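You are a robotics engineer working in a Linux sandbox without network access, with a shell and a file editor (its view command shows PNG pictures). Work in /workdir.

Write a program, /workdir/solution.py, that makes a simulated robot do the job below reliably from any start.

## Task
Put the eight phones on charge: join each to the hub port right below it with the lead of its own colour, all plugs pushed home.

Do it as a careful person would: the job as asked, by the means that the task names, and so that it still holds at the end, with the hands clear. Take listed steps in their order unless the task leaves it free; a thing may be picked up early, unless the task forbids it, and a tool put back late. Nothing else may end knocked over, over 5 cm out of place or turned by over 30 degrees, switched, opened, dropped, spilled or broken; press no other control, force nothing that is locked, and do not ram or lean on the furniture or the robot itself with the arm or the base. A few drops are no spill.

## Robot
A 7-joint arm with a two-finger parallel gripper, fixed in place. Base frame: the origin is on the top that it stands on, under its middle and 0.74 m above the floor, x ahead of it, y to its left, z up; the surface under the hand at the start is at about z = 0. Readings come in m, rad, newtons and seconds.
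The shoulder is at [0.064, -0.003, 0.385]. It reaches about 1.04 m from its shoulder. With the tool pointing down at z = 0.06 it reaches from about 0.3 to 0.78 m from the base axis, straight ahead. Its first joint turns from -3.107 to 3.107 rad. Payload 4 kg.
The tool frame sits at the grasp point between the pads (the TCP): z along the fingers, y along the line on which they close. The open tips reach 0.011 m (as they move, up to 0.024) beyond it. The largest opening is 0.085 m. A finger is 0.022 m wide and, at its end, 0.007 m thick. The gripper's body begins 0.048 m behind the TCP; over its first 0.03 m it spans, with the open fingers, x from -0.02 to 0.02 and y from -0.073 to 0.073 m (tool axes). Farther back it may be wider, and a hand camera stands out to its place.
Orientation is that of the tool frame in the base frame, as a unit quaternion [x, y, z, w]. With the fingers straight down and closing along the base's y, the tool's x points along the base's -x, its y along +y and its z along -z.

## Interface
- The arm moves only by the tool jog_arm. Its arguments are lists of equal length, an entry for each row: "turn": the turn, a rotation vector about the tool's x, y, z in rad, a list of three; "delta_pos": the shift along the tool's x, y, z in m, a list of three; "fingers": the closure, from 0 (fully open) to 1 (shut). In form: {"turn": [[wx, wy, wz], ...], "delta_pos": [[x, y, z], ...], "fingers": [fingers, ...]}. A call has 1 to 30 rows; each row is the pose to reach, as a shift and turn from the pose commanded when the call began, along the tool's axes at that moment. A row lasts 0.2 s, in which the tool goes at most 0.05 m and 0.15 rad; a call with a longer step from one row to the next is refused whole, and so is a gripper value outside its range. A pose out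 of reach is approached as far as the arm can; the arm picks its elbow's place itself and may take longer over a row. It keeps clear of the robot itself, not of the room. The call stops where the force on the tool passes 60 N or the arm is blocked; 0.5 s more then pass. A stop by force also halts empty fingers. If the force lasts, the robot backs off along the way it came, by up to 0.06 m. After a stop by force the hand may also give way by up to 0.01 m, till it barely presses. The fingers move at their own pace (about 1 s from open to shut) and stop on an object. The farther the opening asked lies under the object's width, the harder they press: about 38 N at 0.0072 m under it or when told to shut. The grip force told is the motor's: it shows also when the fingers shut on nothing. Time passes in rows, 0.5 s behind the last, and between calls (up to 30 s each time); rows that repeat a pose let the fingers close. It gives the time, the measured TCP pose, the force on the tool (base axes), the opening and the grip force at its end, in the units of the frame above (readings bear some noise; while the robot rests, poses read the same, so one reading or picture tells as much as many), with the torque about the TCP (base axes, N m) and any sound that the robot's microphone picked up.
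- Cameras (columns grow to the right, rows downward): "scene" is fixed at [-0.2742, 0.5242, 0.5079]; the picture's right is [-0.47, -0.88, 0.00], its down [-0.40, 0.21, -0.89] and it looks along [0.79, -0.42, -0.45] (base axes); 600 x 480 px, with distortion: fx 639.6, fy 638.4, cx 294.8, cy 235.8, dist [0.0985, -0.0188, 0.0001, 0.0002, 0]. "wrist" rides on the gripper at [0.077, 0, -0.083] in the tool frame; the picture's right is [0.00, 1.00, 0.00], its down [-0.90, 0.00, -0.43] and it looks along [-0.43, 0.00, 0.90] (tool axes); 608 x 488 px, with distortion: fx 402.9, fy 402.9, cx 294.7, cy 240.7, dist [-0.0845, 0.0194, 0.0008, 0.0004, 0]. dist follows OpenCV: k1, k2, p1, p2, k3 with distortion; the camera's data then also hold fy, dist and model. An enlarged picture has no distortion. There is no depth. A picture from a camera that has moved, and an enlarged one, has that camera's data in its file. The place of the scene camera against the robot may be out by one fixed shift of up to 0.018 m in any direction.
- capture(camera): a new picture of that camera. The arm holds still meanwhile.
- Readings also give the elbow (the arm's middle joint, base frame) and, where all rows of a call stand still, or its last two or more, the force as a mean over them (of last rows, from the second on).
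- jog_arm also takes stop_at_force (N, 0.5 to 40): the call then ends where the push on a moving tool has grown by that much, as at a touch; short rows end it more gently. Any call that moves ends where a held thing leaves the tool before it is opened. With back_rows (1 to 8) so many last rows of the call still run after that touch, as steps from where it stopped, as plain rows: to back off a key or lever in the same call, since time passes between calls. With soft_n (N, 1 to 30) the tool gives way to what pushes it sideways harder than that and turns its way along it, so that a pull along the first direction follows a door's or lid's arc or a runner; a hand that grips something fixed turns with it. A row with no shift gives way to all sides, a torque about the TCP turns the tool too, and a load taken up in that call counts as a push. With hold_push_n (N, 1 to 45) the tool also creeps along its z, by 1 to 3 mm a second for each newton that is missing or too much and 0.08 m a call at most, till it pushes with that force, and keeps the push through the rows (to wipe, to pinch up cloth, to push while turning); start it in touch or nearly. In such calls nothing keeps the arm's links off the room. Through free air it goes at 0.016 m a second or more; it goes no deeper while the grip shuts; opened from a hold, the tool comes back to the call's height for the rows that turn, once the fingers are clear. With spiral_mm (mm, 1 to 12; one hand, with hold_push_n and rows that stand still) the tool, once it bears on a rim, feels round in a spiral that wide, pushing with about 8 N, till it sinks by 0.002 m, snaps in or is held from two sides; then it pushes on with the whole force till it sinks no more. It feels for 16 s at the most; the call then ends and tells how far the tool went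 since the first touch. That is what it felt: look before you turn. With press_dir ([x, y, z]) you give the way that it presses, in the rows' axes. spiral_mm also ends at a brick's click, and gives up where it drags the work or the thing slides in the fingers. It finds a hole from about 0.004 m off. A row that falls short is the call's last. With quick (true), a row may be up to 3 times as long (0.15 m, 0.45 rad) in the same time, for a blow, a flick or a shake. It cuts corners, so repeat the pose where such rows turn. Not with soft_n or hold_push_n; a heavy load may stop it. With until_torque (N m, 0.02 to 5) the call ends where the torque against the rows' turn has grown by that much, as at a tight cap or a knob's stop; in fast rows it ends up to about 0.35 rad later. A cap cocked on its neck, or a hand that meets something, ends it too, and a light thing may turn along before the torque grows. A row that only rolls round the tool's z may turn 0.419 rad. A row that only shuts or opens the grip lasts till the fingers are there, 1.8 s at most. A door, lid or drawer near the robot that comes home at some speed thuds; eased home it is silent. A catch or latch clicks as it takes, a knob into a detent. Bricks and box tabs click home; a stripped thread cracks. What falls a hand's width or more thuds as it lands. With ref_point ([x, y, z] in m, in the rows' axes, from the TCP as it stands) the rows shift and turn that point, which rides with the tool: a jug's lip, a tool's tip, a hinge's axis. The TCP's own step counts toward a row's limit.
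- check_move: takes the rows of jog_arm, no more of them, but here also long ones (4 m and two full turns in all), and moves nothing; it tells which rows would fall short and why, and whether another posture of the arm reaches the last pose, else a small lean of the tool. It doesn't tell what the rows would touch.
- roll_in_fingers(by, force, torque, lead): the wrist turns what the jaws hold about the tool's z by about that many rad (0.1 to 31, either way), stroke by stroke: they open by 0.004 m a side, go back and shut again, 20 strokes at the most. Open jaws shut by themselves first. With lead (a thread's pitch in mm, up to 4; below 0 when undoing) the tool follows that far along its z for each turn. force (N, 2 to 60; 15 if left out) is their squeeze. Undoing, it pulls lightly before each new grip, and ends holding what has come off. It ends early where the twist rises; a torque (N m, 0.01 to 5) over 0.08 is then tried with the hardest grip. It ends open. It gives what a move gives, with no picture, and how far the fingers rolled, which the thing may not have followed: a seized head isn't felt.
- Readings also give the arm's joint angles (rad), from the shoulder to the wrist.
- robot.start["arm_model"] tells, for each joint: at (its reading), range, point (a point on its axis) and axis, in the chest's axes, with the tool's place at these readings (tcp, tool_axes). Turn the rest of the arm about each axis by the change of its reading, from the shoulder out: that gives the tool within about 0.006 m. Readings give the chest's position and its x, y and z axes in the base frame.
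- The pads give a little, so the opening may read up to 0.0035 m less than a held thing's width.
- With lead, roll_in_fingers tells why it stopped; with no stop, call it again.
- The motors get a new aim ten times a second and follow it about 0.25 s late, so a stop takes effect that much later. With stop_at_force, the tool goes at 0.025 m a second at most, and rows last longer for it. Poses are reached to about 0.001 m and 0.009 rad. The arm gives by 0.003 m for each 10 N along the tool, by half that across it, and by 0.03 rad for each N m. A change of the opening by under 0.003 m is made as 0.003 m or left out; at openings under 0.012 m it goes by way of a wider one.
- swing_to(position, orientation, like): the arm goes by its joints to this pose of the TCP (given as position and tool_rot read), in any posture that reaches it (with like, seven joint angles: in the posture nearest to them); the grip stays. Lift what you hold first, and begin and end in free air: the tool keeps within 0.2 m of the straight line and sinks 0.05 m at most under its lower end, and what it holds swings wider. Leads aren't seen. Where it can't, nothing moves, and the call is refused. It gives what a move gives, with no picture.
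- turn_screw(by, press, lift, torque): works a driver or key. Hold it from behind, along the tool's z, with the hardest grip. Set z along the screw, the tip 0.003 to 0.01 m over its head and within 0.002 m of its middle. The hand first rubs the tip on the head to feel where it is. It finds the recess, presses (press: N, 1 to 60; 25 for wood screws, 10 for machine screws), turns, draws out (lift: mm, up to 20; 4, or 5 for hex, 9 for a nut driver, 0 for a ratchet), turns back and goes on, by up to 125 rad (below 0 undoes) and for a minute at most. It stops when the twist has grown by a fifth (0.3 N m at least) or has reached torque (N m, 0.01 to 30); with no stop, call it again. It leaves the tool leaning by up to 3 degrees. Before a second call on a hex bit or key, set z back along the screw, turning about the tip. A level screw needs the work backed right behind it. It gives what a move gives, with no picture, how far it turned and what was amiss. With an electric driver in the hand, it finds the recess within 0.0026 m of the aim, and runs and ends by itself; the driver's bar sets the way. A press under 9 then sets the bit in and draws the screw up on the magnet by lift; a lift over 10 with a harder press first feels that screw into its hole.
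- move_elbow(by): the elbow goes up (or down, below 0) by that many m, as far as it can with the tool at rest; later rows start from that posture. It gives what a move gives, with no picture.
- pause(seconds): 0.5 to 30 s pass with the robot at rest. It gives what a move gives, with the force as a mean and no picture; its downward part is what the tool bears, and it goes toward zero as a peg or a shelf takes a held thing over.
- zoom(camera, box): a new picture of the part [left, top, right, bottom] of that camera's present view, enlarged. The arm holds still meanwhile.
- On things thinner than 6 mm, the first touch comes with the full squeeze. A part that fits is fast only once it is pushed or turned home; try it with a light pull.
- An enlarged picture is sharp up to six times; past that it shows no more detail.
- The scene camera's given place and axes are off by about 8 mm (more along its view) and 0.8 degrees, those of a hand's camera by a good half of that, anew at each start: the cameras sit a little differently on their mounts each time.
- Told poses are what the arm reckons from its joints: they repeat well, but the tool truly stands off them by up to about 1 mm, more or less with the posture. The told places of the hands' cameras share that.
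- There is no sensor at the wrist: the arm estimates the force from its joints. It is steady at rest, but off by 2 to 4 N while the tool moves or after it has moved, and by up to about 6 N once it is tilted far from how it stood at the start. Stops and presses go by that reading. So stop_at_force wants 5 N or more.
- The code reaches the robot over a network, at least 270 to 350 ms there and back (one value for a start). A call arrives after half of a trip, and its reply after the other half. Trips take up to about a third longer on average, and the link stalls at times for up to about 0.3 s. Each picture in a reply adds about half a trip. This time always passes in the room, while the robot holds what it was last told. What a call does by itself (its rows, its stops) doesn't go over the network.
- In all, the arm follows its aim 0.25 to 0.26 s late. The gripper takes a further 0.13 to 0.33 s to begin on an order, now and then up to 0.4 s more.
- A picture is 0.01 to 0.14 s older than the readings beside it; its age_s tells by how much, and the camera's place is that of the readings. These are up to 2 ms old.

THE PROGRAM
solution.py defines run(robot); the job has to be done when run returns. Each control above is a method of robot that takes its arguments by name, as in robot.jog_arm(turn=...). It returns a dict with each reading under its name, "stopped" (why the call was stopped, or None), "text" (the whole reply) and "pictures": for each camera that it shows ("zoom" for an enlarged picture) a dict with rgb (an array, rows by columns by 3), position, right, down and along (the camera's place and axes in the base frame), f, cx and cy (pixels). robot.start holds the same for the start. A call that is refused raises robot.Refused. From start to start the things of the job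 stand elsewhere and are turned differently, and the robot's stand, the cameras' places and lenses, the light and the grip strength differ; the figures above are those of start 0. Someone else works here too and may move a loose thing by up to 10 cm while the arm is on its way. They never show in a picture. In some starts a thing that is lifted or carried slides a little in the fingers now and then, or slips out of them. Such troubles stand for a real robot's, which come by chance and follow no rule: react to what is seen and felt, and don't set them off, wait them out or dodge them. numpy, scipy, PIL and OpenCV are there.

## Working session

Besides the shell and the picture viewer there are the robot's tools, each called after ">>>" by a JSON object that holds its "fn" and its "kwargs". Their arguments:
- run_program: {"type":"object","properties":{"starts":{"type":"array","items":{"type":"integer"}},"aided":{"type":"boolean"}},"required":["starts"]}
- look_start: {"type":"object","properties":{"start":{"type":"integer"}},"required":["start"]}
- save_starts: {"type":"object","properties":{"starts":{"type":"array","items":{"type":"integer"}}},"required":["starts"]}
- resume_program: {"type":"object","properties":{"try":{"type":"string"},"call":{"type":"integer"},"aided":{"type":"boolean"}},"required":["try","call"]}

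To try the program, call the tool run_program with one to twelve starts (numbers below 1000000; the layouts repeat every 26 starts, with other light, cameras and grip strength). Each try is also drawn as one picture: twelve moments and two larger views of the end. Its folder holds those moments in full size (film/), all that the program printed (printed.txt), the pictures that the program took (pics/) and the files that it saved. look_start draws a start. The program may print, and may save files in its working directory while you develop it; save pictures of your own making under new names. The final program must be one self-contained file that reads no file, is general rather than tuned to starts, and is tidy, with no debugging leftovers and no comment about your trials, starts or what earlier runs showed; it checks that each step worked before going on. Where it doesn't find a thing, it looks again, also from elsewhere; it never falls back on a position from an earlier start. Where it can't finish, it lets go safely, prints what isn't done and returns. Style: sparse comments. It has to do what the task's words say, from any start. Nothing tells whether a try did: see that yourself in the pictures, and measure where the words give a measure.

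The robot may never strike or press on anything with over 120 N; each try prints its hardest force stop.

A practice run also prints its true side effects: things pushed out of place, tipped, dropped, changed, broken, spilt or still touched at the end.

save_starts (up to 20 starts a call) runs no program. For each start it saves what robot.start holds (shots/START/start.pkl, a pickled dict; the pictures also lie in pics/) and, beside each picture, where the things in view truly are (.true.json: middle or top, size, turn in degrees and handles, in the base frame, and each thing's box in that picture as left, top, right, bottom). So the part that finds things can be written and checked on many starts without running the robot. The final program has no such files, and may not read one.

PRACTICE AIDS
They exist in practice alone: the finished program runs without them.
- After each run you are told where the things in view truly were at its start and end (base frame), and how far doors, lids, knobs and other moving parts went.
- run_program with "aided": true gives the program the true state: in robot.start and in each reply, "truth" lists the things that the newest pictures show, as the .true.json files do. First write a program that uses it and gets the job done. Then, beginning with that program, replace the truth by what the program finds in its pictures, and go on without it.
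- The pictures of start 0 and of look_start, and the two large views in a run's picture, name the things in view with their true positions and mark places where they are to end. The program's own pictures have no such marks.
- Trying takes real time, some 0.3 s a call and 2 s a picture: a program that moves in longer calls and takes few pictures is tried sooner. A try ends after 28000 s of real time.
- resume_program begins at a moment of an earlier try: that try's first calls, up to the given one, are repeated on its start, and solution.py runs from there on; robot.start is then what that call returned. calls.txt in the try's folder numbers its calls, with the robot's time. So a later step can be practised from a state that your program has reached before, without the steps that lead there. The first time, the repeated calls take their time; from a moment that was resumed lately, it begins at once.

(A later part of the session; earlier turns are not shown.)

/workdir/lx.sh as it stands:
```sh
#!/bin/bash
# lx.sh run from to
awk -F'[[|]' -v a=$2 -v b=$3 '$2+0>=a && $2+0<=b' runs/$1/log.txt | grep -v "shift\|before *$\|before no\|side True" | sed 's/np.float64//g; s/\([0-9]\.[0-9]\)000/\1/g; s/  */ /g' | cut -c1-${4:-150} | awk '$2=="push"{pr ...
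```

```bash
cd /workdir && python3 lg.py 037; python3 lg.py 035
```

```text
037_start292 672|193  |0: d2 d3.*.* |1:.*.* |2: d6.*.* |3:.*.* |4: d7.*.* |5:.* [470|132 cannot (array([ 0.0044, -0.0191,  0.0035]), 0.62)] [470|132 unplug] {475|132 ['pop']}.*.* |6:.*.* |7:.*.*
037_start296 718|207  |0: d0 l2 d3.*.* |1:.*.* |2: l6.*.* |3: d4 d7.*.* |4: d7.*.* |5:.*.* |6:.*.* |7:.*.*
037_start297 707|197  |0: d2 d3.*.* |1: l6.*.* |2: d7.*.* |3:.*.* |4:.*.* |5:.*.* |6: {520|146 slip}.. [561|155 pull 0.1245] [566|156 press].*...* |7:.*.*
037_start298 673|194  |0: l2 d3.*.* |1: d6.*.* |2:.*.* |3: s3.*.* |4: d7.*.* |5:.*.* |6:.*.* |7:.*.*
037_start303 785|228  |0: d2.*.* |1: d3 d6.*.* |2:.*...* |3: d7.*.* |4:.*.* |5:.*.* |6:.*.* |7: s7..... <668|182 the plug did not go in >.*.*
037_start304 830|237  |0: l2 d3.*.* |1: d6.*.* |2:.*.* |3: s3 s3 d3 l3.*.* |4: d4 l4.*.* |5: d5 d7 s5.*.* |6:.*.* |7:.*.*
037_start305 823|244  |0: d0 d3 d3.*.* |1: d6.*.* |2: l3 s2.*.* |3: s3.*.* |4: d7.*.* |5:.*.* |6: s6.*.* |7: s7 {735|211 slip}.*.*
037_start306 645|188  |0: d2 d3.*.* |1:.*.* |2: d6.*.* |3:.*.* |4: d7.*.* |5:.*.* |6:.*.* |7:.*.*
037_start308 718|199  |0: d0 l2 l3.*.* |1: l6.*.* |2:.*.* |3:.*.* |4: d7....*.* |5:.* [515|138 cannot (array([-0.0209, -0.0299,  0.0035]), 0.99)] [515|138 unplug] {520|138 ['pop']}.*.* |6:.*.* |7:.*.*
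037_start309 687|200  |0: d0 l2 d3.*.* |1: d6.*.* |2: d3.*.* |3: d7.*.* |4:.*.* |5:.*.* |6:.*.* |7:.*.*
037_start310 649|188  |0: d2 d3.*.* |1:.*.* |2: d6.*.* |3:.*.* |4: d7.*.* |5:.*.* |6:.*.* |7:.*.*
037_start311 2840|802  |0:.*.* |1: l2 d3 d6.*.* |2:.*.* |3: s3 s3.*.* |4: d7.*.* |5:.*.* |6: l7 s6.*.* |7: s7 s7 s7 l7 s7 <748|209 the lead is no longer there > s7 <764|215 the lead is no longer there > l7 s7 <803|227 the lead is no longer there > l7 s7 <842|239 the lead is no longer there > s7 l7 <879|251 the lead is no longer there > l7 <895|257 the lead is no longer there > l7 <911|263 the lead is no longer there > l7 <927|269 the lead is no longer there > s7 <943|275 the lead is no longer there > l7 <959|281 the lead is no longer there > |7: s7 <996|301 the lead is no longer there > s7 <1012|307 the lead is no longer there > l7 <1028|313 the lead is no longer there > s7 <1044|319 the lead is no longer there > l7 <1060|325 the lead is no longer there > l7 l7 l7. [1167|352 pull 0.0536] [1172|353 press]. {1178|353 slip} {1179|353 ['pop']}..... <1262|375 the plug did not go in > d7.*. [1350|397 pull 0.2964] |6: [1389|420 cannot None] [1389|420 unplug] {1394|420 ['pop']} {1395|420 ['pop, pop']}..... <1426|421 the plug did not go in >~.* [1471|433 cannot (array([ 0.0751, -0.0131,  0.0035]), -0.49)] [1471|433 unplug] {1476|433 ['pop']}.* s5 s5 l5 <1555|455 the lead is no longer there > l5 s5 l5 s5 s5 <1663|485 the hand did not get there > s5 {1684|491 ['pop']} l5 s5 l5 l5 s5 s5 <1888|563 the hand did not get there > s5 <1929|581 the lead is no longer there > l5 l5 s5 l5 s5~ <2063|623 stopped in row 4: the force on> s5 <2103|641 the lead is no longer there > l5 s5 [2176|666 cannot (array([ 0.0651, -0.0155,  0.0035]), -0.52)] [2176|666 unplug] {2181|666 ['pop']}.* [2227|678 cannot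 (array([ 0.0612, -0.0134,  0.0035]), -0.32)] [2227|678 unplug] {2232|678 ['pop']}.* [2251|681 cannot (array([ 0.0628, -0.0171,  0.0035]), -0.27)] [2251|681 unplug] {2256|681 ['pop']}.* [2275|684 cannot (array([ 0.0709, -0.017 ,  0.0035]), -0.26)] [2275|684 unplug] {2280|684 ['pop']} d6. [2342|700 pull 0.0352] [2347|701 press].* [2363|703 cannot (array([ 0.067 , -0.017 ,  0.0035]), -0.35)] [2363|703 unplug] {2368|703 ['pop']}.* [2387|706 cannot (array([ 0.0719, -0.0171,  0.0035]), -0.34)] [2387|706 unplug] {2392|706 ['pop']}.* [2411|709 cannot (array([ 0.0681, -0.0151,  0.0035]), -0.29)] [2411|709 unplug] {2416|709 ['pop']}...* [2498|733 cannot (array([ 0.0678, -0.0178,  0.0035]), -0.25)] [2498|733 unplug] {2503|733 ['pop']}.* [2522|736 cannot (array([ 0.0576, -0.014 ,  0.0035]), -0.14)] [2522|736 unplug] {2527|736 ['pop']}.* [2546|739 cannot (array([ 0.073 , -0.0173,  0.0035]), -0.25)] [2546|739 unplug] {2551|739 ['pop']} d6...* [2631|757 cannot (array([ 0.0709, -0.0181,  0.0035]), -0.25)] [2631|757 unplug] {2636|757 ['pop']}.* [2657|761 cannot (array([ 0.0692, -0.0141,  0.0035]), -0.25)] [2657|761 unplug] {2662|761 ['pop']}.* [2683|765 cannot (array([ 0.0701, -0.0139,  0.0035]), -0.25)] [2683|765 unplug] {2688|765 ['pop']}...* |7: [2751|779 cannot (array([ 0.0945, -0.0437,  0.0035]), 1.4)] [2751|779 unplug] {2756|779 ['pop']}.*....*
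035_start230 784|222  |0: d0 l2 d3.*.* |1: l6.* {227|67 slip}.* |2:.*.* |3: d3 l3.*...* |4: d7.*.* |5:.* {578|158 slip}.* |6:.*.* |7: l7.*.*
035_start261 714|206  |0: l2 d3.*.* |1: d6.*.* |2:.*.* |3: d3.*.* |4: d7.*.* |5:.*.* |6: d6 l6.*.* |7:.*.*
035_start262 745|214  |0: d2 d3.*.* |1: d6.*.* |2:.*.* |3:.* [320|92 cannot (array([-0.005 , -0.0221,  0.0035]), 0.76)] [320|92 unplug] {325|92 ['pop']} d3 l3.*.* |4: d7.*.* |5:.*.* |6:.*.* |7:.*.*
035_start264 670|194  |0: d2 d3 l0.*.* |1: d6.*.* |2:.*.* |3: d7.*.* |4:.*.* |5:.*.* |6:.*.* |7:.*.*
035_start266 2497|685  |0: d2 d3.*.* |1:.*.* |2: d6.*.* |3:.*.* |4: d7.*.* |5:.*.* |6:.*.* |7: l7 l7.* [648|178 cannot (array([-0.0323, -0.0602,  0.0035]), 1.61)] [648|178 unplug] {653|178 ['pop']} l7.* [727|198 cannot (array([ 0.0131, -0.052 ,  0.0035]), 0.93)] [727|198 unplug] {732|198 ['pop']} l7 l7 l7 l7 l7.* [923|254 cannot (array([ 0.0283, -0.0505,  0.0035]), 0.54)] [923|254 unplug] {928|254 ['pop']}.* [977|268 cannot (array([ 0.051 , -0.064 ,  0.0035]), -0.0)] [977|268 unplug] {982|268 ['pop']} d7.* [1053|288 cannot (array([ 0.0545, -0.063 ,  0.0035]), -0.0)] [1053|288 unplug] {1058|288 ['pop']}.* [1106|302 cannot (array([ 0.053 , -0.062 ,  0.0035]), 0.03)] [1106|302 unplug] {1111|302 ['pop']} d7.* [1181|322 cannot (array([ 0.0547, -0.064 ,  0.0035]), 0.06)] [1181|322 unplug] {1186|322 ['pop']} |7:.* [1255|350 cannot (array([ 0.0532, -0.0655,  0.0035]), 0.05)] [1255|350 unplug] {1260|350 ['pop']} d7.* [1329|370 cannot (array([ 0.0548, -0.0631,  0.0035]), 0.1)] [1329|370 unplug] {1334|370 ['pop']}.* [1382|384 cannot (array([ 0.0547, -0.0663,  0.0035]), 0.04)] [1382|384 unplug] {1387|384 ['pop']} d7.* [1457|404 cannot (array([ 0.0472, -0.055 ,  0.0035]), 0.15)] [1457|404 unplug] {1462|404 ['pop']}. [1507|416 pull 0.0929] [1512|417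 press]. [1525|417 pull 0.0513] [1530|418 press].* [1546|420 cannot (array([ 0.0485, -0.0559,  0.0035]), 0.1)] [1546|420 unplug] {1551|420 ['pop']} d7.* [1621|440 cannot (array([ 0.0512, -0.0591,  0.0035]), 0.09)] [1621|440 unplug] {1626|440 ['pop']}.* [1676|454 cannot (array([ 0.0523, -0.0595,  0.0035]), 0.05)] [1676|454 unplug] {1681|454 ['pop']} d7.* [1751|474 cannot (array([ 0.0543, -0.0588,  0.0035]), 0.08)] [1751|474 unplug] {1756|474 ['pop']}.* [1805|488 cannot (array([ 0.0535, -0.0605,  0.0035]), 0.06)] [1805|488 unplug] {1810|488 ['pop']} |7: d7.* [1900|522 cannot (array([ 0.0527, -0.057 ,  0.0035]), 0.15)] [1900|522 unplug] {1905|522 ['pop']}.* [1954|536 cannot (array([ 0.0529, -0.0597,  0.0035]), 0.09)] [1954|536 unplug] {1959|536 ['pop']} d7.* [2029|556 cannot (array([ 0.0537, -0.061 ,  0.0035]), 0.05)] [2029|556 unplug] {2034|556 ['pop']} d7.* [2104|576 cannot (array([ 0.054 , -0.058 ,  0.0035]), 0.1)] [2104|576 unplug] {2109|576 ['pop']} {2139|587 slip}.. [2187|596 pull 1.0245] <2188|596 the plug has shifted in the fi>~ d7.* [2256|614 cannot (array([ 0.0543, -0.0575,  0.0035]), 0.11)] [2256|614 unplug] {2261|614 ['pop']}.* [2310|628 cannot (array([ 0.0541, -0.0597,  0.0035]), 0.08)] [2310|628 unplug] {2315|628 ['pop']} d7.* [2385|648 cannot (array([ 0.0553, -0.06  ,  0.0035]), 0.07)] [2385|648 unplug] {2390|648 ['pop']}.* [2438|662 cannot (array([ 0.0542, -0.06  ,  0.0035]), 0.07)] [2438|662 unplug] {2443|662 ['pop']} d7
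035_start271 761|213  |0: d2 d3.*.* |1: l6.*.* |2: l7.*.* |3:.*.* |4:.*.* |5:.*.* |6:.*.* |7: l7.* [631|172 cannot (array([ 0.0244, -0.0251,  0.0035]), 0.48)] [631|172 unplug] {636|172 ['pop']}...* <704|189 a finger has landed on somethi>.*
035_start272 1118|323  |0: l2 d3.*.* |1: d6.*.* |2:.*.* |3: l3.*.* |4: d7.* [438|124 cannot None] [438|124 unplug] {443|124 ['pop']} d7 l4.*.* |5:.*.* |6:.*.* |7:. [724|199 pull 0.0890] l7.* [815|229 cannot (array([ 0.0575, -0.0337,  0.0035]), -0.16)] [815|229 unplug] {820|229 ['pop']}.* [868|243 cannot (array([ 0.0626, -0.0607,  0.0035]), -0.35)] [868|243 unplug] {873|243 ['pop']} l7.* [969|275 cannot (array([-0.023 , -0.0467,  0.0035]), 1.23)] [969|275 unplug] {974|275 ['pop']} l7 l7.*.*
035_start274 691|200  |0: l2 d3.*.* |1:.*.* |2: d6.*.* |3:.*.* |4: d4 d7.*.* |5:.*.* |6:.*.* |7: d7.*.*
035_start275 671|194  |0: d2 l0 d3.*.* |1: d6.*.* |2:.*.* |3:.*.* |4: d7.*.* |5:.*.* |6:.*.* |7:.*.*
035_start277 709|200  |0: d2.*.* |1: d3 d6.*.* |2:.*.* |3: d7.*.* |4:.*.* |5:.*.* |6:.*.* |7: d7 d7.*....*
035_start280 647|188  |0: d2 d3.*.* |1:.*.* |2: d6.*.* |3:.*.* |4: d7.*.* |5:.*.* |6:.*.* |7:.*.*
035_start285 694|200  |0: l2 d3 l0.*.* |1: l6.*.* |2:.*.* |3:.*.* |4: d7.*.* |5:.*.* |6:.*.* |7: d7.*.*
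```

```bash
cd /workdir && cat sh.py; ls runs/037_start311/*.jpg | tr '\n' ' '; ./lx.sh 037_start311 480 1130 170 | grep -v "standoff\|sight\|inspect\|grip cable" | head -120
```

```text
import sys
from dv import *
cols=int(sys.argv[1]); w=int(sys.argv[2]); ims=[]
for f in sys.argv[3:]:
    im=bgr(P(f)['rgb']) if f.endswith('.pkl') else cv2.imread(f)
    cv2.putText(im,f.split('/')[-1][:-4],(5,22),0,.8,(255,0,255),2); ims.append(im)
mont(ims,'v/m.jpg',cols,w,int(w*ims[0].shape[0]/ims[0].shape[1]))
runs/037_start311/map017.jpg runs/037_start311/map034.jpg runs/037_start311/map040.jpg runs/037_start311/map046.jpg runs/037_start311/map052.jpg runs/037_start311/map069.jpg runs/037_start311/map086.jpg runs/037_start311/map092.jpg runs/037_start311/map098.jpg runs/037_start311/map115.jpg runs/037_start311/map121.jpg runs/037_start311/map138.jpg runs/037_start311/map155.jpg runs/037_start311/map161.jpg runs/037_start311/map167.jpg runs/037_start311/map184.jpg runs/037_start311/map190.jpg runs/037_start311/map196.jpg runs/037_start311/map202.jpg runs/037_start311/map208.jpg runs/037_start311/map214.jpg runs/037_start311/map220.jpg runs/037_start311/map226.jpg runs/037_start311/map232.jpg runs/037_start311/map238.jpg runs/037_start311/map244.jpg runs/037_start311/map250.jpg runs/037_start311/map256.jpg runs/037_start311/map262.jpg runs/037_start311/map268.jpg runs/037_start311/map274.jpg runs/037_start311/map280.jpg runs/037_start311/map300.jpg runs/037_start311/map306.jpg runs/037_start311/map312.jpg runs/037_start311/map318.jpg runs/037_start311/map324.jpg runs/037_start311/map330.jpg runs/037_start311/map336.jpg runs/037_start311/map342.jpg runs/037_start311/map348.jpg runs/037_start311/map359.jpg runs/037_start311/map371.jpg runs/037_start311/map381.jpg runs/037_start311/map387.jpg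 runs/037_start311/map427.jpg runs/037_start311/map442.jpg runs/037_start311/map448.jpg runs/037_start311/map454.jpg runs/037_start311/map460.jpg runs/037_start311/map466.jpg runs/037_start311/map472.jpg runs/037_start311/map478.jpg runs/037_start311/map484.jpg runs/037_start311/map490.jpg runs/037_start311/map496.jpg runs/037_start311/map502.jpg runs/037_start311/map514.jpg runs/037_start311/map520.jpg runs/037_start311/map526.jpg runs/037_start311/map532.jpg runs/037_start311/map544.jpg runs/037_start311/map550.jpg runs/037_start311/map562.jpg runs/037_start311/map568.jpg runs/037_start311/map580.jpg runs/037_start311/map586.jpg runs/037_start311/map598.jpg runs/037_start311/map604.jpg runs/037_start311/map610.jpg runs/037_start311/map616.jpg runs/037_start311/map622.jpg runs/037_start311/map628.jpg runs/037_start311/map640.jpg runs/037_start311/map646.jpg runs/037_start311/map658.jpg runs/037_start311/map664.jpg runs/037_start311/map672.jpg runs/037_start311/map690.jpg runs/037_start311/map696.jpg runs/037_start311/map715.jpg runs/037_start311/map727.jpg runs/037_start311/map745.jpg runs/037_start311/map751.jpg runs/037_start311/map771.jpg [488|138] scan 5:2/0.8 6:2/0.8 7:2/0.8 map138
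[491|140] side 1.0526
[493|141] close 5 wide [ 0.1248 -0.1666 0.0043] yaw -0 pitch 1 score 0.94 
[493|141] turn 0.0
[496|141] grip wide 0.0158 tilt 0.15 strain -0.018 [0.6998 0.1014 0.4 ] [ 0.079 -0.2412 0.1189] [ 0.1 1.4 -0.2 0.6 0.1 1.1 -1.8]
3.3/6.2 8.5/4.5 14.1/2.9 
[507|142] ! jog_arm None ['heard: snap']
13.8/-1.5 19.2/-1.7 
[518|146] side 1.0704
[520|147] close 5 small [ 0.0609 -0.0653 0.0037] yaw -27 pitch 1 score 1.04 
[520|147] turn 0.0
[523|147] grip small 0.0119 tilt 0.15 strain -0.070 [ 0.8016 -0.7984 0.1 ] [-0.2793 0.6602 0.137 ] [ 0.3 1.3 -0.1 1. 0. 0.8 -2.4]
5.8/4.2 9.1/2.9 
[531|148] ! jog_arm None ['heard: snap']
8.7/-1.3 13.9/-1.7 17.8/-1.9 19.9/-3.1 
[540|150] === port 6 890.6
[552|155] scan 6:2/0.8 7:2/0.8 map155
[552|155] park 7 lift [ 0.3061 -0.2474 0.002 ] [ 0.28 -0.41 0. ] 0.0
[575|161] scan 6:2/0.8 7:2/0.8 map161
[575|161] park 6 spread [ 0.1951 -0.2546 0.002 ] -0.0600
[596|167] scan 6:2/0.8 7:2/0.8 map167
[599|169] side 1.0665
[601|170] close 6 wide [-0.22 -0.2057 0.004 ] yaw 4 pitch -0 score 1.08 
[601|170] turn 0.0
[604|170] grip wide 0.0158 tilt 0.15 strain -0.163 [ 1.1008 -0.3978 -0.2 ] [ 0.6772 -0.2949 0.0178] [ 0.1 1. -0.2 1.9 0.1 0.3 -1.8]
5.7/5.9 9.4/4.0 14.1/2.4 
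[615|171] ! jog_arm None ['heard: snap']
15.8/-1.7 18.9/-1.9 
[626|175] side 1.0385
[628|176] close 6 small [ 0.0767 -0.0656 0.0035] yaw -37 pitch -0 score 1.08 
[628|176] turn 0.0
[631|176] grip small 0.0119 tilt 0.25 strain -0.031 [-0.1982 -0.9004 0. ] [0.0862 0.0023 0.415 ] [ 0.3 1.4 -0.2 0.7 0. 0.9 -2.5]
5.2/4.2 9.2/2.4 
[639|177] ! jog_arm None ['heard: snap']
10.4/-1.5 13.7/-1.7 16.6/-1.9 18.4/-5.0 
[648|179] === port 7 1072.8
[660|184] scan 7:2/0.8 map184
[660|184] park 7 spread [ 0.3309 -0.387 0.002 ] -0.7656
[681|190] scan 7:2/0.7 map190
[681|190] park 7 spread [ 0.3509 -0.4072 0.002 ] -0.5247
[702|196] scan 7:2/0.3 map196
[702|196] park 7 spread [ 0.3886 -0.4323 0.002 ] -0.3308
[723|202] scan 7:2/0.0 map202
[723|202] park 7 lift [ 0.4014 -0.4312 0.002 ] [ 0.24 -0.41 0. ] 0.0
[746|208] scan 7:2/0.0 map208
[746|208] park 7 spread [ 0.4387 -0.4566 0.002 ] -0.1636
[748|209] SETBACK 7 the lead is no longer there 
[762|214] scan 7:2/0.0 map214
[762|214] park 7 spread [ 0.4406 -0.4532 0.002 ] -0.1461
[764|215] SETBACK 7 the lead is no longer there 
[778|220] scan 7:2/0.0 map220
[778|220] park 7 lift [ 0.3962 -0.4305 0.002 ] [ 0.24 -0.41 0. ] 0.0
[801|226] scan 7:2/0.0 map226
[801|226] park 7 spread [ 0.4396 -0.4483 0.002 ] -0.1731
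[803|227] SETBACK 7 the lead is no longer there 
[817|232] scan 7:2/0.0 map232
[817|232] park 7 lift [ 0.3606 -0.4301 0.002 ] [ 0.24 -0.41 0. ] 0.0
[840|238] scan 7:2/0.0 map238
[840|238] park 7 spread [ 0.4391 -0.4569 0.002 ] -0.1986
[842|239] SETBACK 7 the lead is no longer there 
[856|244] scan 7:2/0.0 map244
[856|244] park 7 spread [ 0.4421 -0.4546 0.002 ] 0.0464
[877|250] scan 7:2/0.0 map250
[877|250] park 7 lift [ 0.467 -0.4417 0.002 ] [ 0.24 -0.41 0. ] 0.0
[879|251] SETBACK 7 the lead is no longer there 
[893|256] scan 7:2/0.0 map256
[893|256] park 7 lift [ 0.4669 -0.4415 0.002 ] [ 0.24 -0.41 0. ] 0.0
[895|257] SETBACK 7 the lead is no longer there 
[909|262] scan 7:2/0.0 map262
[909|262] park 7 lift [ 0.4669 -0.4415 0.002 ] [ 0.24 -0.41 0. ] 0.0
[911|263] SETBACK 7 the lead is no longer there 
[925|268] scan 7:2/0.0 map268
[925|268] park 7 lift [ 0.4668 -0.4416 0.002 ] [ 0.24 -0.41 0. ] 0.0
[927|269] SETBACK 7 the lead is no longer there 
[941|274] scan 7:2/0.0 map274
[941|274] park 7 spread [ 0.5841 -0.501 0.002 ] -1.8243
[943|275] SETBACK 7 the lead is no longer there 
[957|280] scan 7:2/0.0 map280
[957|280] park 7 lift [ 0.4389 -0.4334 0.002 ] [ 0.24 -0.41 0. ] 0.0
[959|281] SETBACK 7 the lead is no longer there 
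[982|295] === port 7 1610.8
[994|300] scan 7:2/0.0 map300
[994|300] park 7 spread [ 0.4791 -0.4551 0.002 ] -0.0043
[996|301] SETBACK 7 the lead is no longer there 
[1010|306] scan 7:2/0.0 map306
[1010|306] park 7 spread [ 0.4667 -0.452 0.002 ] 0.0132
[1012|307] SETBACK 7 the lead is no longer there 
[1026|312] scan 7:2/0.0 map312
[1026|312] park 7 lift [ 0.467 -0.4418 0.002 ] [ 0.24 -0.41 0. ] 0.0
[1028|313] SETBACK 7 the lead is no longer there 
[1042|318] scan 7:2/0.0 map318
[1042|318] park 7 spread [ 0.4818 -0.4525 0.002 ] 0.0657
[1044|319] SETBACK 7 the lead is no longer there 
[1058|324] scan 7:2/0.0 map324
[1058|324] park 7 lift [ 0.4385 -0.44 0.002 ] [ 0.24 -0.41 0. ] 0.0
[1060|325] SETBACK 7 the lead is no longer there 
[1074|330] scan 7:2/0.0 map330
[1074|330] park 7 lift [ 0.4841 -0.4486 0.002 ] [ 0.24 -0.41 0. ] 0.0
[1097|336] scan 7:2/0.4 map336
[1097|336] park 7 lift [ 0.2851 -0.4344 0.002 ] [ 0.24 -0.41 0. ] 0.0
[1120|342] scan 7:2/0.8 map342
[1120|342] park 7 lift [ 0.2542 -0.4055 0.002 ] [ 0.24 -0.41 0. ] 0.0
```

```bash
cd /workdir && d=runs/037_start311; python3 sh.py 3 640 $d/map155.jpg $d/map161.jpg $d/map184.jpg $d/map190.jpg $d/map196.jpg $d/map202.jpg $d/map208.jpg $d/map336.jpg $d/map342.jpg $d/map348.jpg $d/map359.jpg $d/map371.jpg
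```

```text
(no output)
```

View /workdir/v/m.jpg

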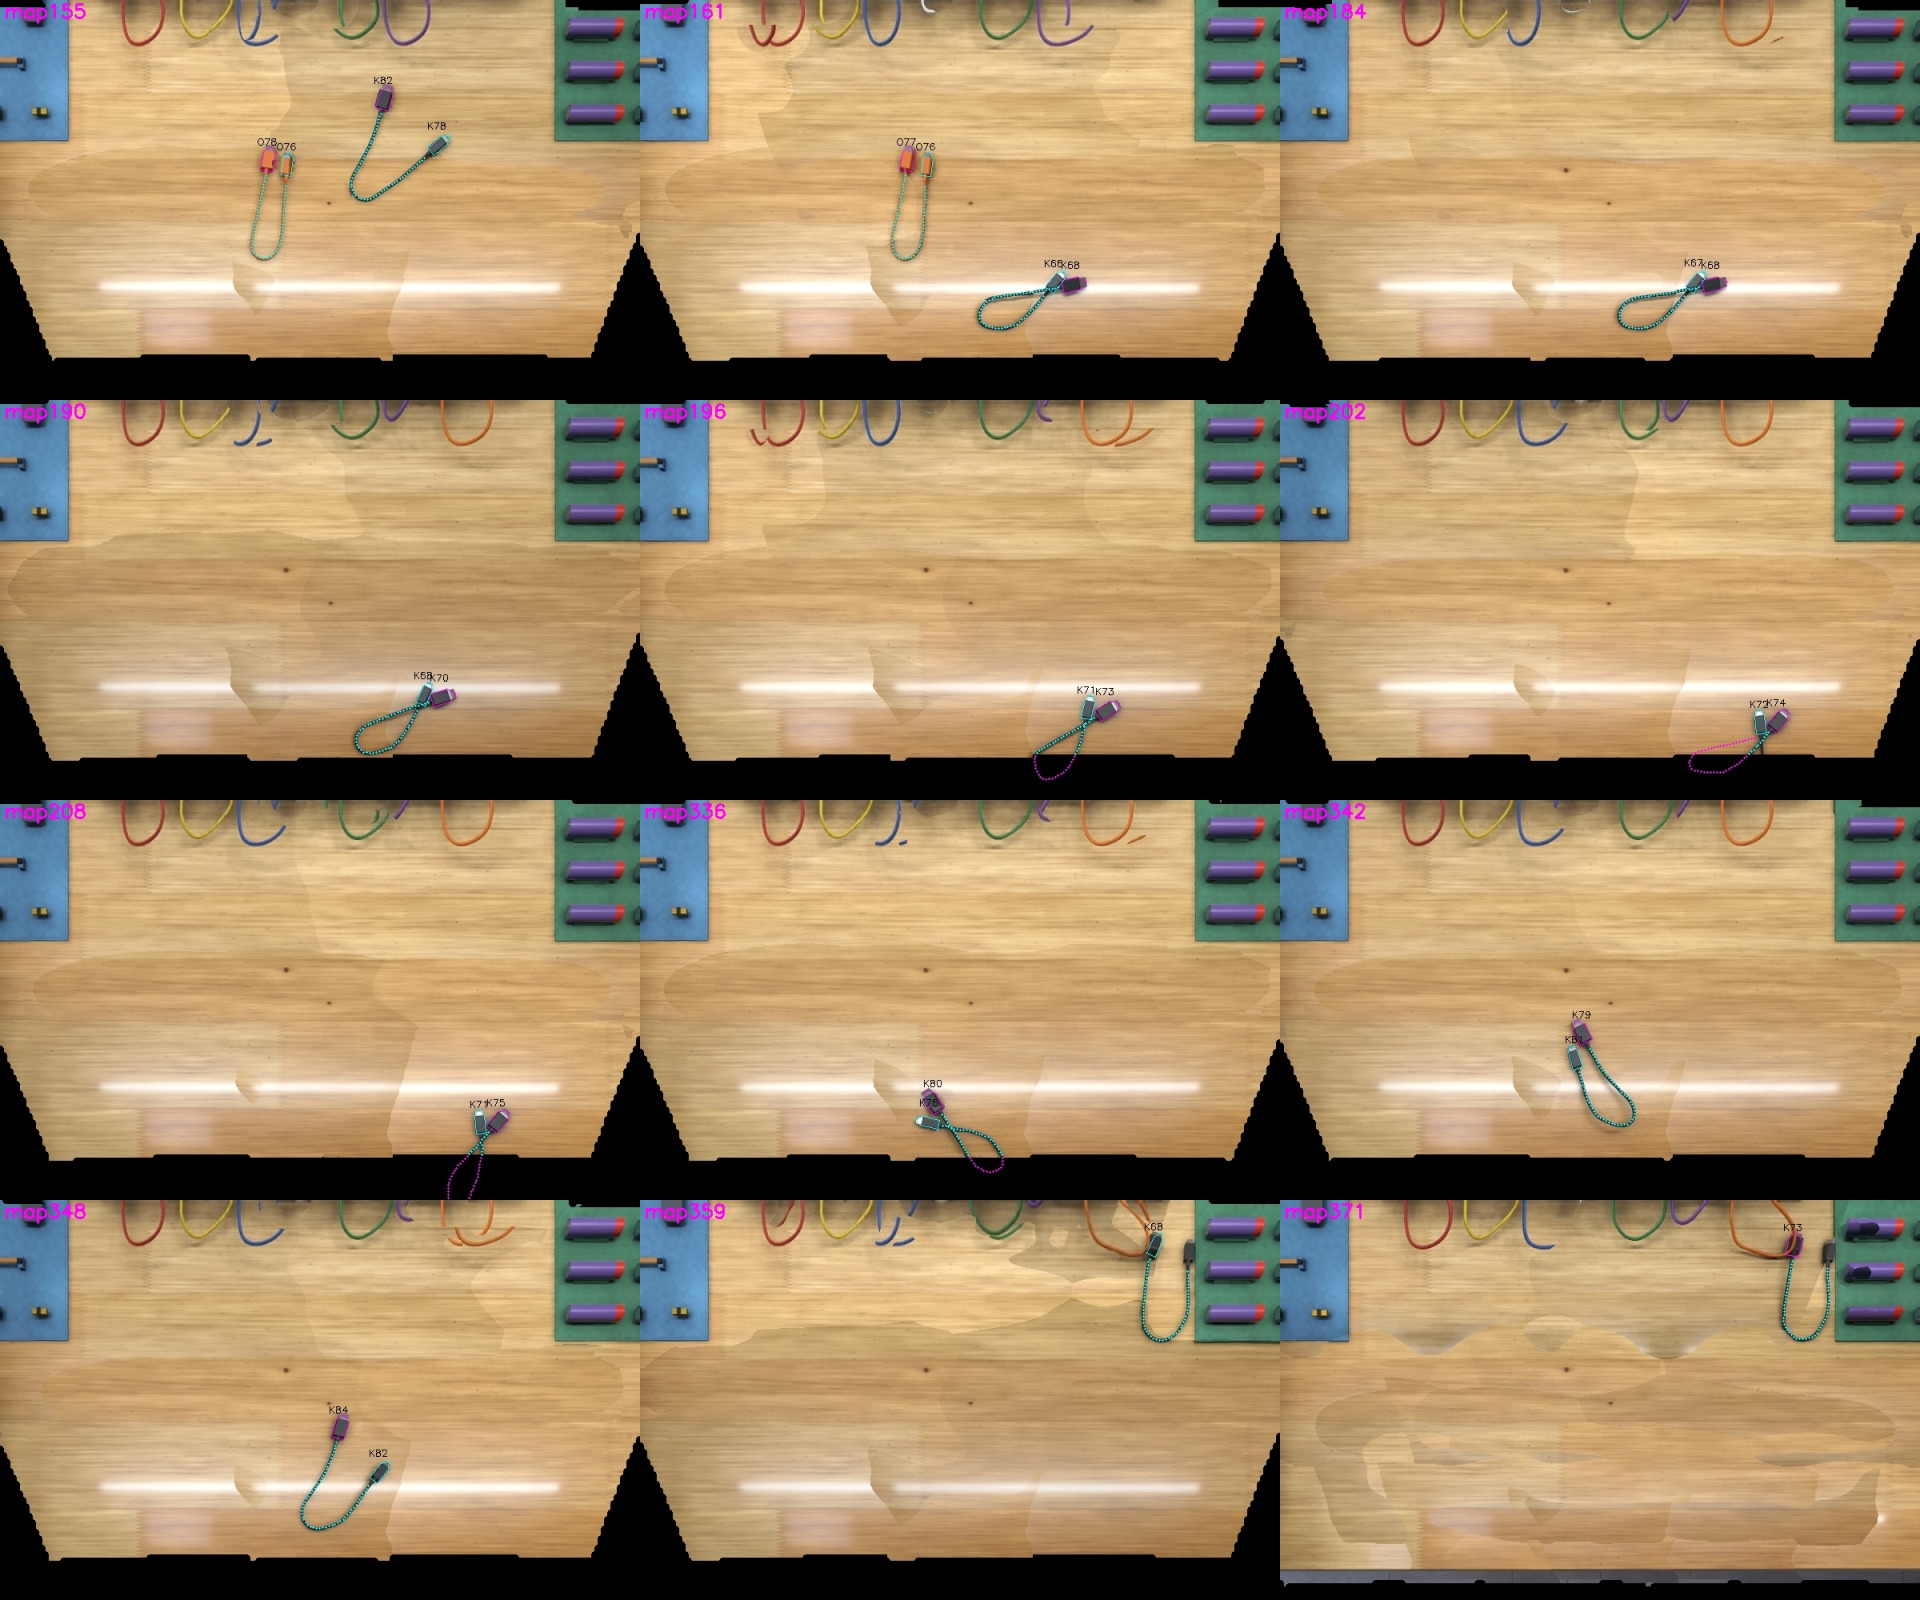

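```bash
cd /workdir && ./lx.sh 037_start311 1135 1182 170; echo; ./lx.sh 037_start297 522 585 170; echo; ./lx.sh 035_start272 700 730 170; sed -n '1172,1182p' runs/037_start311/calls.txt | cut -c1-200; cat runs/03[457]_*/log.txt | grep " scan " | grep -o "[0-9]:[0-9]/[0-9.]*" | cut -d: -f2 | sort | uniq -c | tr '\n' ' '
```

```text
[1144|348] scan 7:2/0.8 map348
[1147|350] side 1.0319
[1149|351] close 7 wide [-0.198 -0.2878 0.0041] yaw -16 pitch 1 score 1.02 
[1149|351] turn 0.0
[1152|351] grip wide 0.0158 tilt 0.35 strain -0.210 [-0.9008 0.3982 0.7 ] [ 0.0383 -0.1606 -0.4393] [-0.4 1.1 -0.4 1.7 -0.1 0.3 -1.6]
[1157|352] sight [-0.3 0. 0.7] 0.3545
4.8/5.5 9.2/5.0 12.8/3.7 17.4/2.9 19.8/1.0 23.1/-2.2 
[1167|352] EV pull 0.0536
[1172|353] standoff wide 1.0 0.4300 [ 0. -2. 0.] False
[1172|353] inspect 7 [2.0, -1000.0]
[1172|353] EV press
[1176|353] grip wide 0.0166 tilt 0.35 strain 0.009 [-2.9925 -3.7061 -0.2 ] [-2.4421 -2.026 -1.9332] [ 0.2 1.5 -0.3 0.3 -0. 1.2 -1.8]
5.5/1.9 
[1178|353] ! jog_arm stopped in row 3: the held thing left the tool; the commanded pose is now the measured one []
[1178|353] SETBACK 7 stopped in row 3: the held thing left the tool; the commanded pose is now the measured one 
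[1179|353] ! jog_arm None ['heard: pop']

[522|146] inspect 6 [-1000.0, -1000.0]
[533|151] scan 6:2/0.8 7:2/0.7 map151
[536|153] side 1.0043
[538|154] close 6 wide [-0.184 -0.3056 0.0042] yaw 17 pitch -1 score 1.05 
[538|154] turn 0.0
[541|154] grip wide 0.0159 tilt 0.15 strain -0.204 [-0.3013 -1.1997 0.7 ] [0.3646 0.3487 0.4738] [-0.2 1. -0.3 1.8 0.2 0.5 -1.4]
[546|155] sight [-0.1 0. 0.2] 0.1513
6.9/7.9 10.3/7.7 5.6/5.8 10.2/3.7 14.6/3.0 18.5/1.1 15.6/-4.4 
[561|155] EV pull 0.1245
[566|156] standoff wide 0.7 0.3300 [-2. -4.75 0. ] False
[566|156] inspect 6 [4.8, -1000.0]
[566|156] EV press
[570|156] grip wide 0.0159 tilt 0.15 strain -0.032 [-1.7027 -2.4982 0.6 ] [-0.4279 -0.4856 -0.3222] [ 0.3 1.3 -0.2 0.7 0.1 1.1 -2. ]
7.2/4.4 10.8/3.7 14.3/2.6 
[574|156] ! jog_arm None ['heard: snap']
14.1/-1.3 20.0/-1.5 
[580|157] standoff wide 1.1200 0.4200 [-0.25 0. 0. ] False
[580|157] inspect 6 [-0.0, -1000.0]
[585|160] side 1.0192

[701|195] scan 7:2/0.7 map195
[704|197] side 1.0330
[706|198] close 7 wide [-0.1363 -0.2594 0.0041] yaw -8 pitch -1 score 1.02 
[709|198] grip wide 0.0161 tilt 0.35 strain -0.175 [-0.9987 -1.2011 1.8 ] [ 0.114 -0.0576 0.3058] [-0.3 1.1 -0.4 1.5 -0. 0.6 -1.6]
[714|199] sight [-0.1 0. 0.1] 0.3519
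8.8/6.0 14.8/5.0 18.7/4.4 21.2/4.0 23.9/1.7 25.3/-1.0 
[724|199] EV pull 0.0890
[729|200] standoff wide 0.6500 0.3700 [-1.75 -4.5 0. ] False
[729|200] inspect 7 [-1000.0, -1000.0]
1172 1944.2 s zoom
1173 1946.1 s jog_arm
1174 1948.1 s jog_arm
1175 1949.8 s jog_arm
1176 1952.0 s jog_arm
1177 1953.4 s jog_arm
1178 1955.3 s jog_arm
1179 1958.9 s jog_arm
1180 1960.1 s jog_arm
1181 1962.1 s jog_arm
1182 1964.2 s jog_arm
      1 1/0.3       7 1/0.4       6 1/0.5       4 1/0.6      11 1/0.7       8 1/0.8      20 2/0.0      16 2/0.2      40 2/0.3      96 2/0.4     193 2/0.5     408 2/0.6     894 2/0.7    1102 2/0.8      77 2/0.9 
```

```bash
cd /workdir && cat ps.py; grep -c "EV pull" runs/03[457]_*/log.txt | grep -v ":0"; for f in $(grep -l "EV pull" runs/03[457]_*/log.txt); do echo $f; grep -B14 "EV pull" $f | grep "grip \|sight\|EV pull" | cut -c1-110 | head -6; done
```

```text
import re,glob,sys
from collections import Counter
rows=[]
for run in sys.argv[1:]:
  for f in sorted(glob.glob('runs/%s_start*/log.txt'%run)):
    kind=None;seq=[];snap=False;g=None
    def flush():
        global seq,snap
        if seq: rows.append((f[5:-8],kind,snap,seq,g,at))
        seq=[];snap=False
    for l in open(f):
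        m=re.match(r'\[(\d+)\|\d+\] grip (\w+) ([\d.]+) tilt (\S+) strain (\S+) \[(.*?)\] \[(.*?)\]',l)
        if m: flush(); kind=m[2]; g=(float(m[3]),float(m[4]),[round(float(x),1) for x in m[7].split()])
        m=re.match(r'\[(\d+)\|\d+\]\s+push (\d+) (\S+) (\S+)',l)
        if m:
            if m[2]=='5': flush(); at=m[1]
            seq.append((float(m[3]),float(m[4])))
        if 'snap' in l: snap=True
    flush()
if __name__=='__main__':
  import numpy as np
  for kind in ('small','wide'):
    ok=[r for r in rows if r[1]==kind and r[2]]
    print(kind,len(ok),'max short at push>f (successes):',[(f,round(max([s for r in ok for p,s in r[3] if p>f],default=0),1)) for f in (8,10,12,14,16,18,20,22)], 'min short',sorted(min(s for p,s in r[3]) for r in ok)[:8])
    print(' widths',np.percentile([r[4][0] for r in ok],[0,2,50,98,100]),'grip err z',np.percentile([r[4][2][2] for r in ok],[0,2,50,98,100]))
    for r in rows:
        if r[1]==kind and not r[2] and not ('start19' in r[0] and int(r[5])>1000): print(' ',r[0],r[5],r[4],' '.join('%.0f/%.1f'%x for x in r[3]))
runs/034_start208/log.txt:1
runs/034_start230/log.txt:1
runs/035_start266/log.txt:3
runs/035_start272/log.txt:1
runs/037_start297/log.txt:1
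runs/037_start311/log.txt:3
runs/034_start208/log.txt
[897|249] EV pull 0.1106
runs/034_start230/log.txt
[809|236] grip wide 0.0158 tilt 0.35 strain -0.159 [-1.0986  0.8019  3.2   ] [ 0.2817 -0.3254 -0.2449] [-0.3  
[814|237] sight [0.2 0.  0.4] 0.3504
[824|237] EV pull 0.0710
runs/035_start266/log.txt
[1491|415] grip wide 0.0164 tilt 0.65 strain -0.011 [-1.0999 -0.2008  0.1   ] [-0.414   0.0107 -0.1246] [ 0.1 
[1496|416] sight [0.  0.  0.5] 0.6484
[1507|416] EV pull 0.0929
[1516|417] grip wide 0.0161 tilt 0.25 strain 0.002 [-2.2989 -1.5016  0.8   ] [0.0395 0.2287 0.775 ] [ 0.2  1.5
[1525|417] EV pull 0.0513
[2187|596] EV pull 1.0245
runs/035_start272/log.txt
[709|198] grip wide 0.0161 tilt 0.35 strain -0.175 [-0.9987 -1.2011  1.8   ] [ 0.114  -0.0576  0.3058] [-0.3  
[714|199] sight [-0.1  0.   0.1] 0.3519
[724|199] EV pull 0.0890
runs/037_start297/log.txt
[541|154] grip wide 0.0159 tilt 0.15 strain -0.204 [-0.3013 -1.1997  0.7   ] [0.3646 0.3487 0.4738] [-0.2  1. 
[546|155] sight [-0.1  0.   0.2] 0.1513
[561|155] EV pull 0.1245
runs/037_start311/log.txt
[1152|351] grip wide 0.0158 tilt 0.35 strain -0.210 [-0.9008  0.3982  0.7   ] [ 0.0383 -0.1606 -0.4393] [-0.4 
[1157|352] sight [-0.3  0.   0.7] 0.3545
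[1167|352] EV pull 0.0536
[1337|396] grip small 0.0122 tilt 0.65 strain 0.009 [-1.499 -0.503 -0.5  ] [-0.8372 -0.3966 -0.0581] [ 0.1  1.
[1340|397] sight [ 0.  0. -0.] 0.6706
[1350|397] EV pull 0.2964
```

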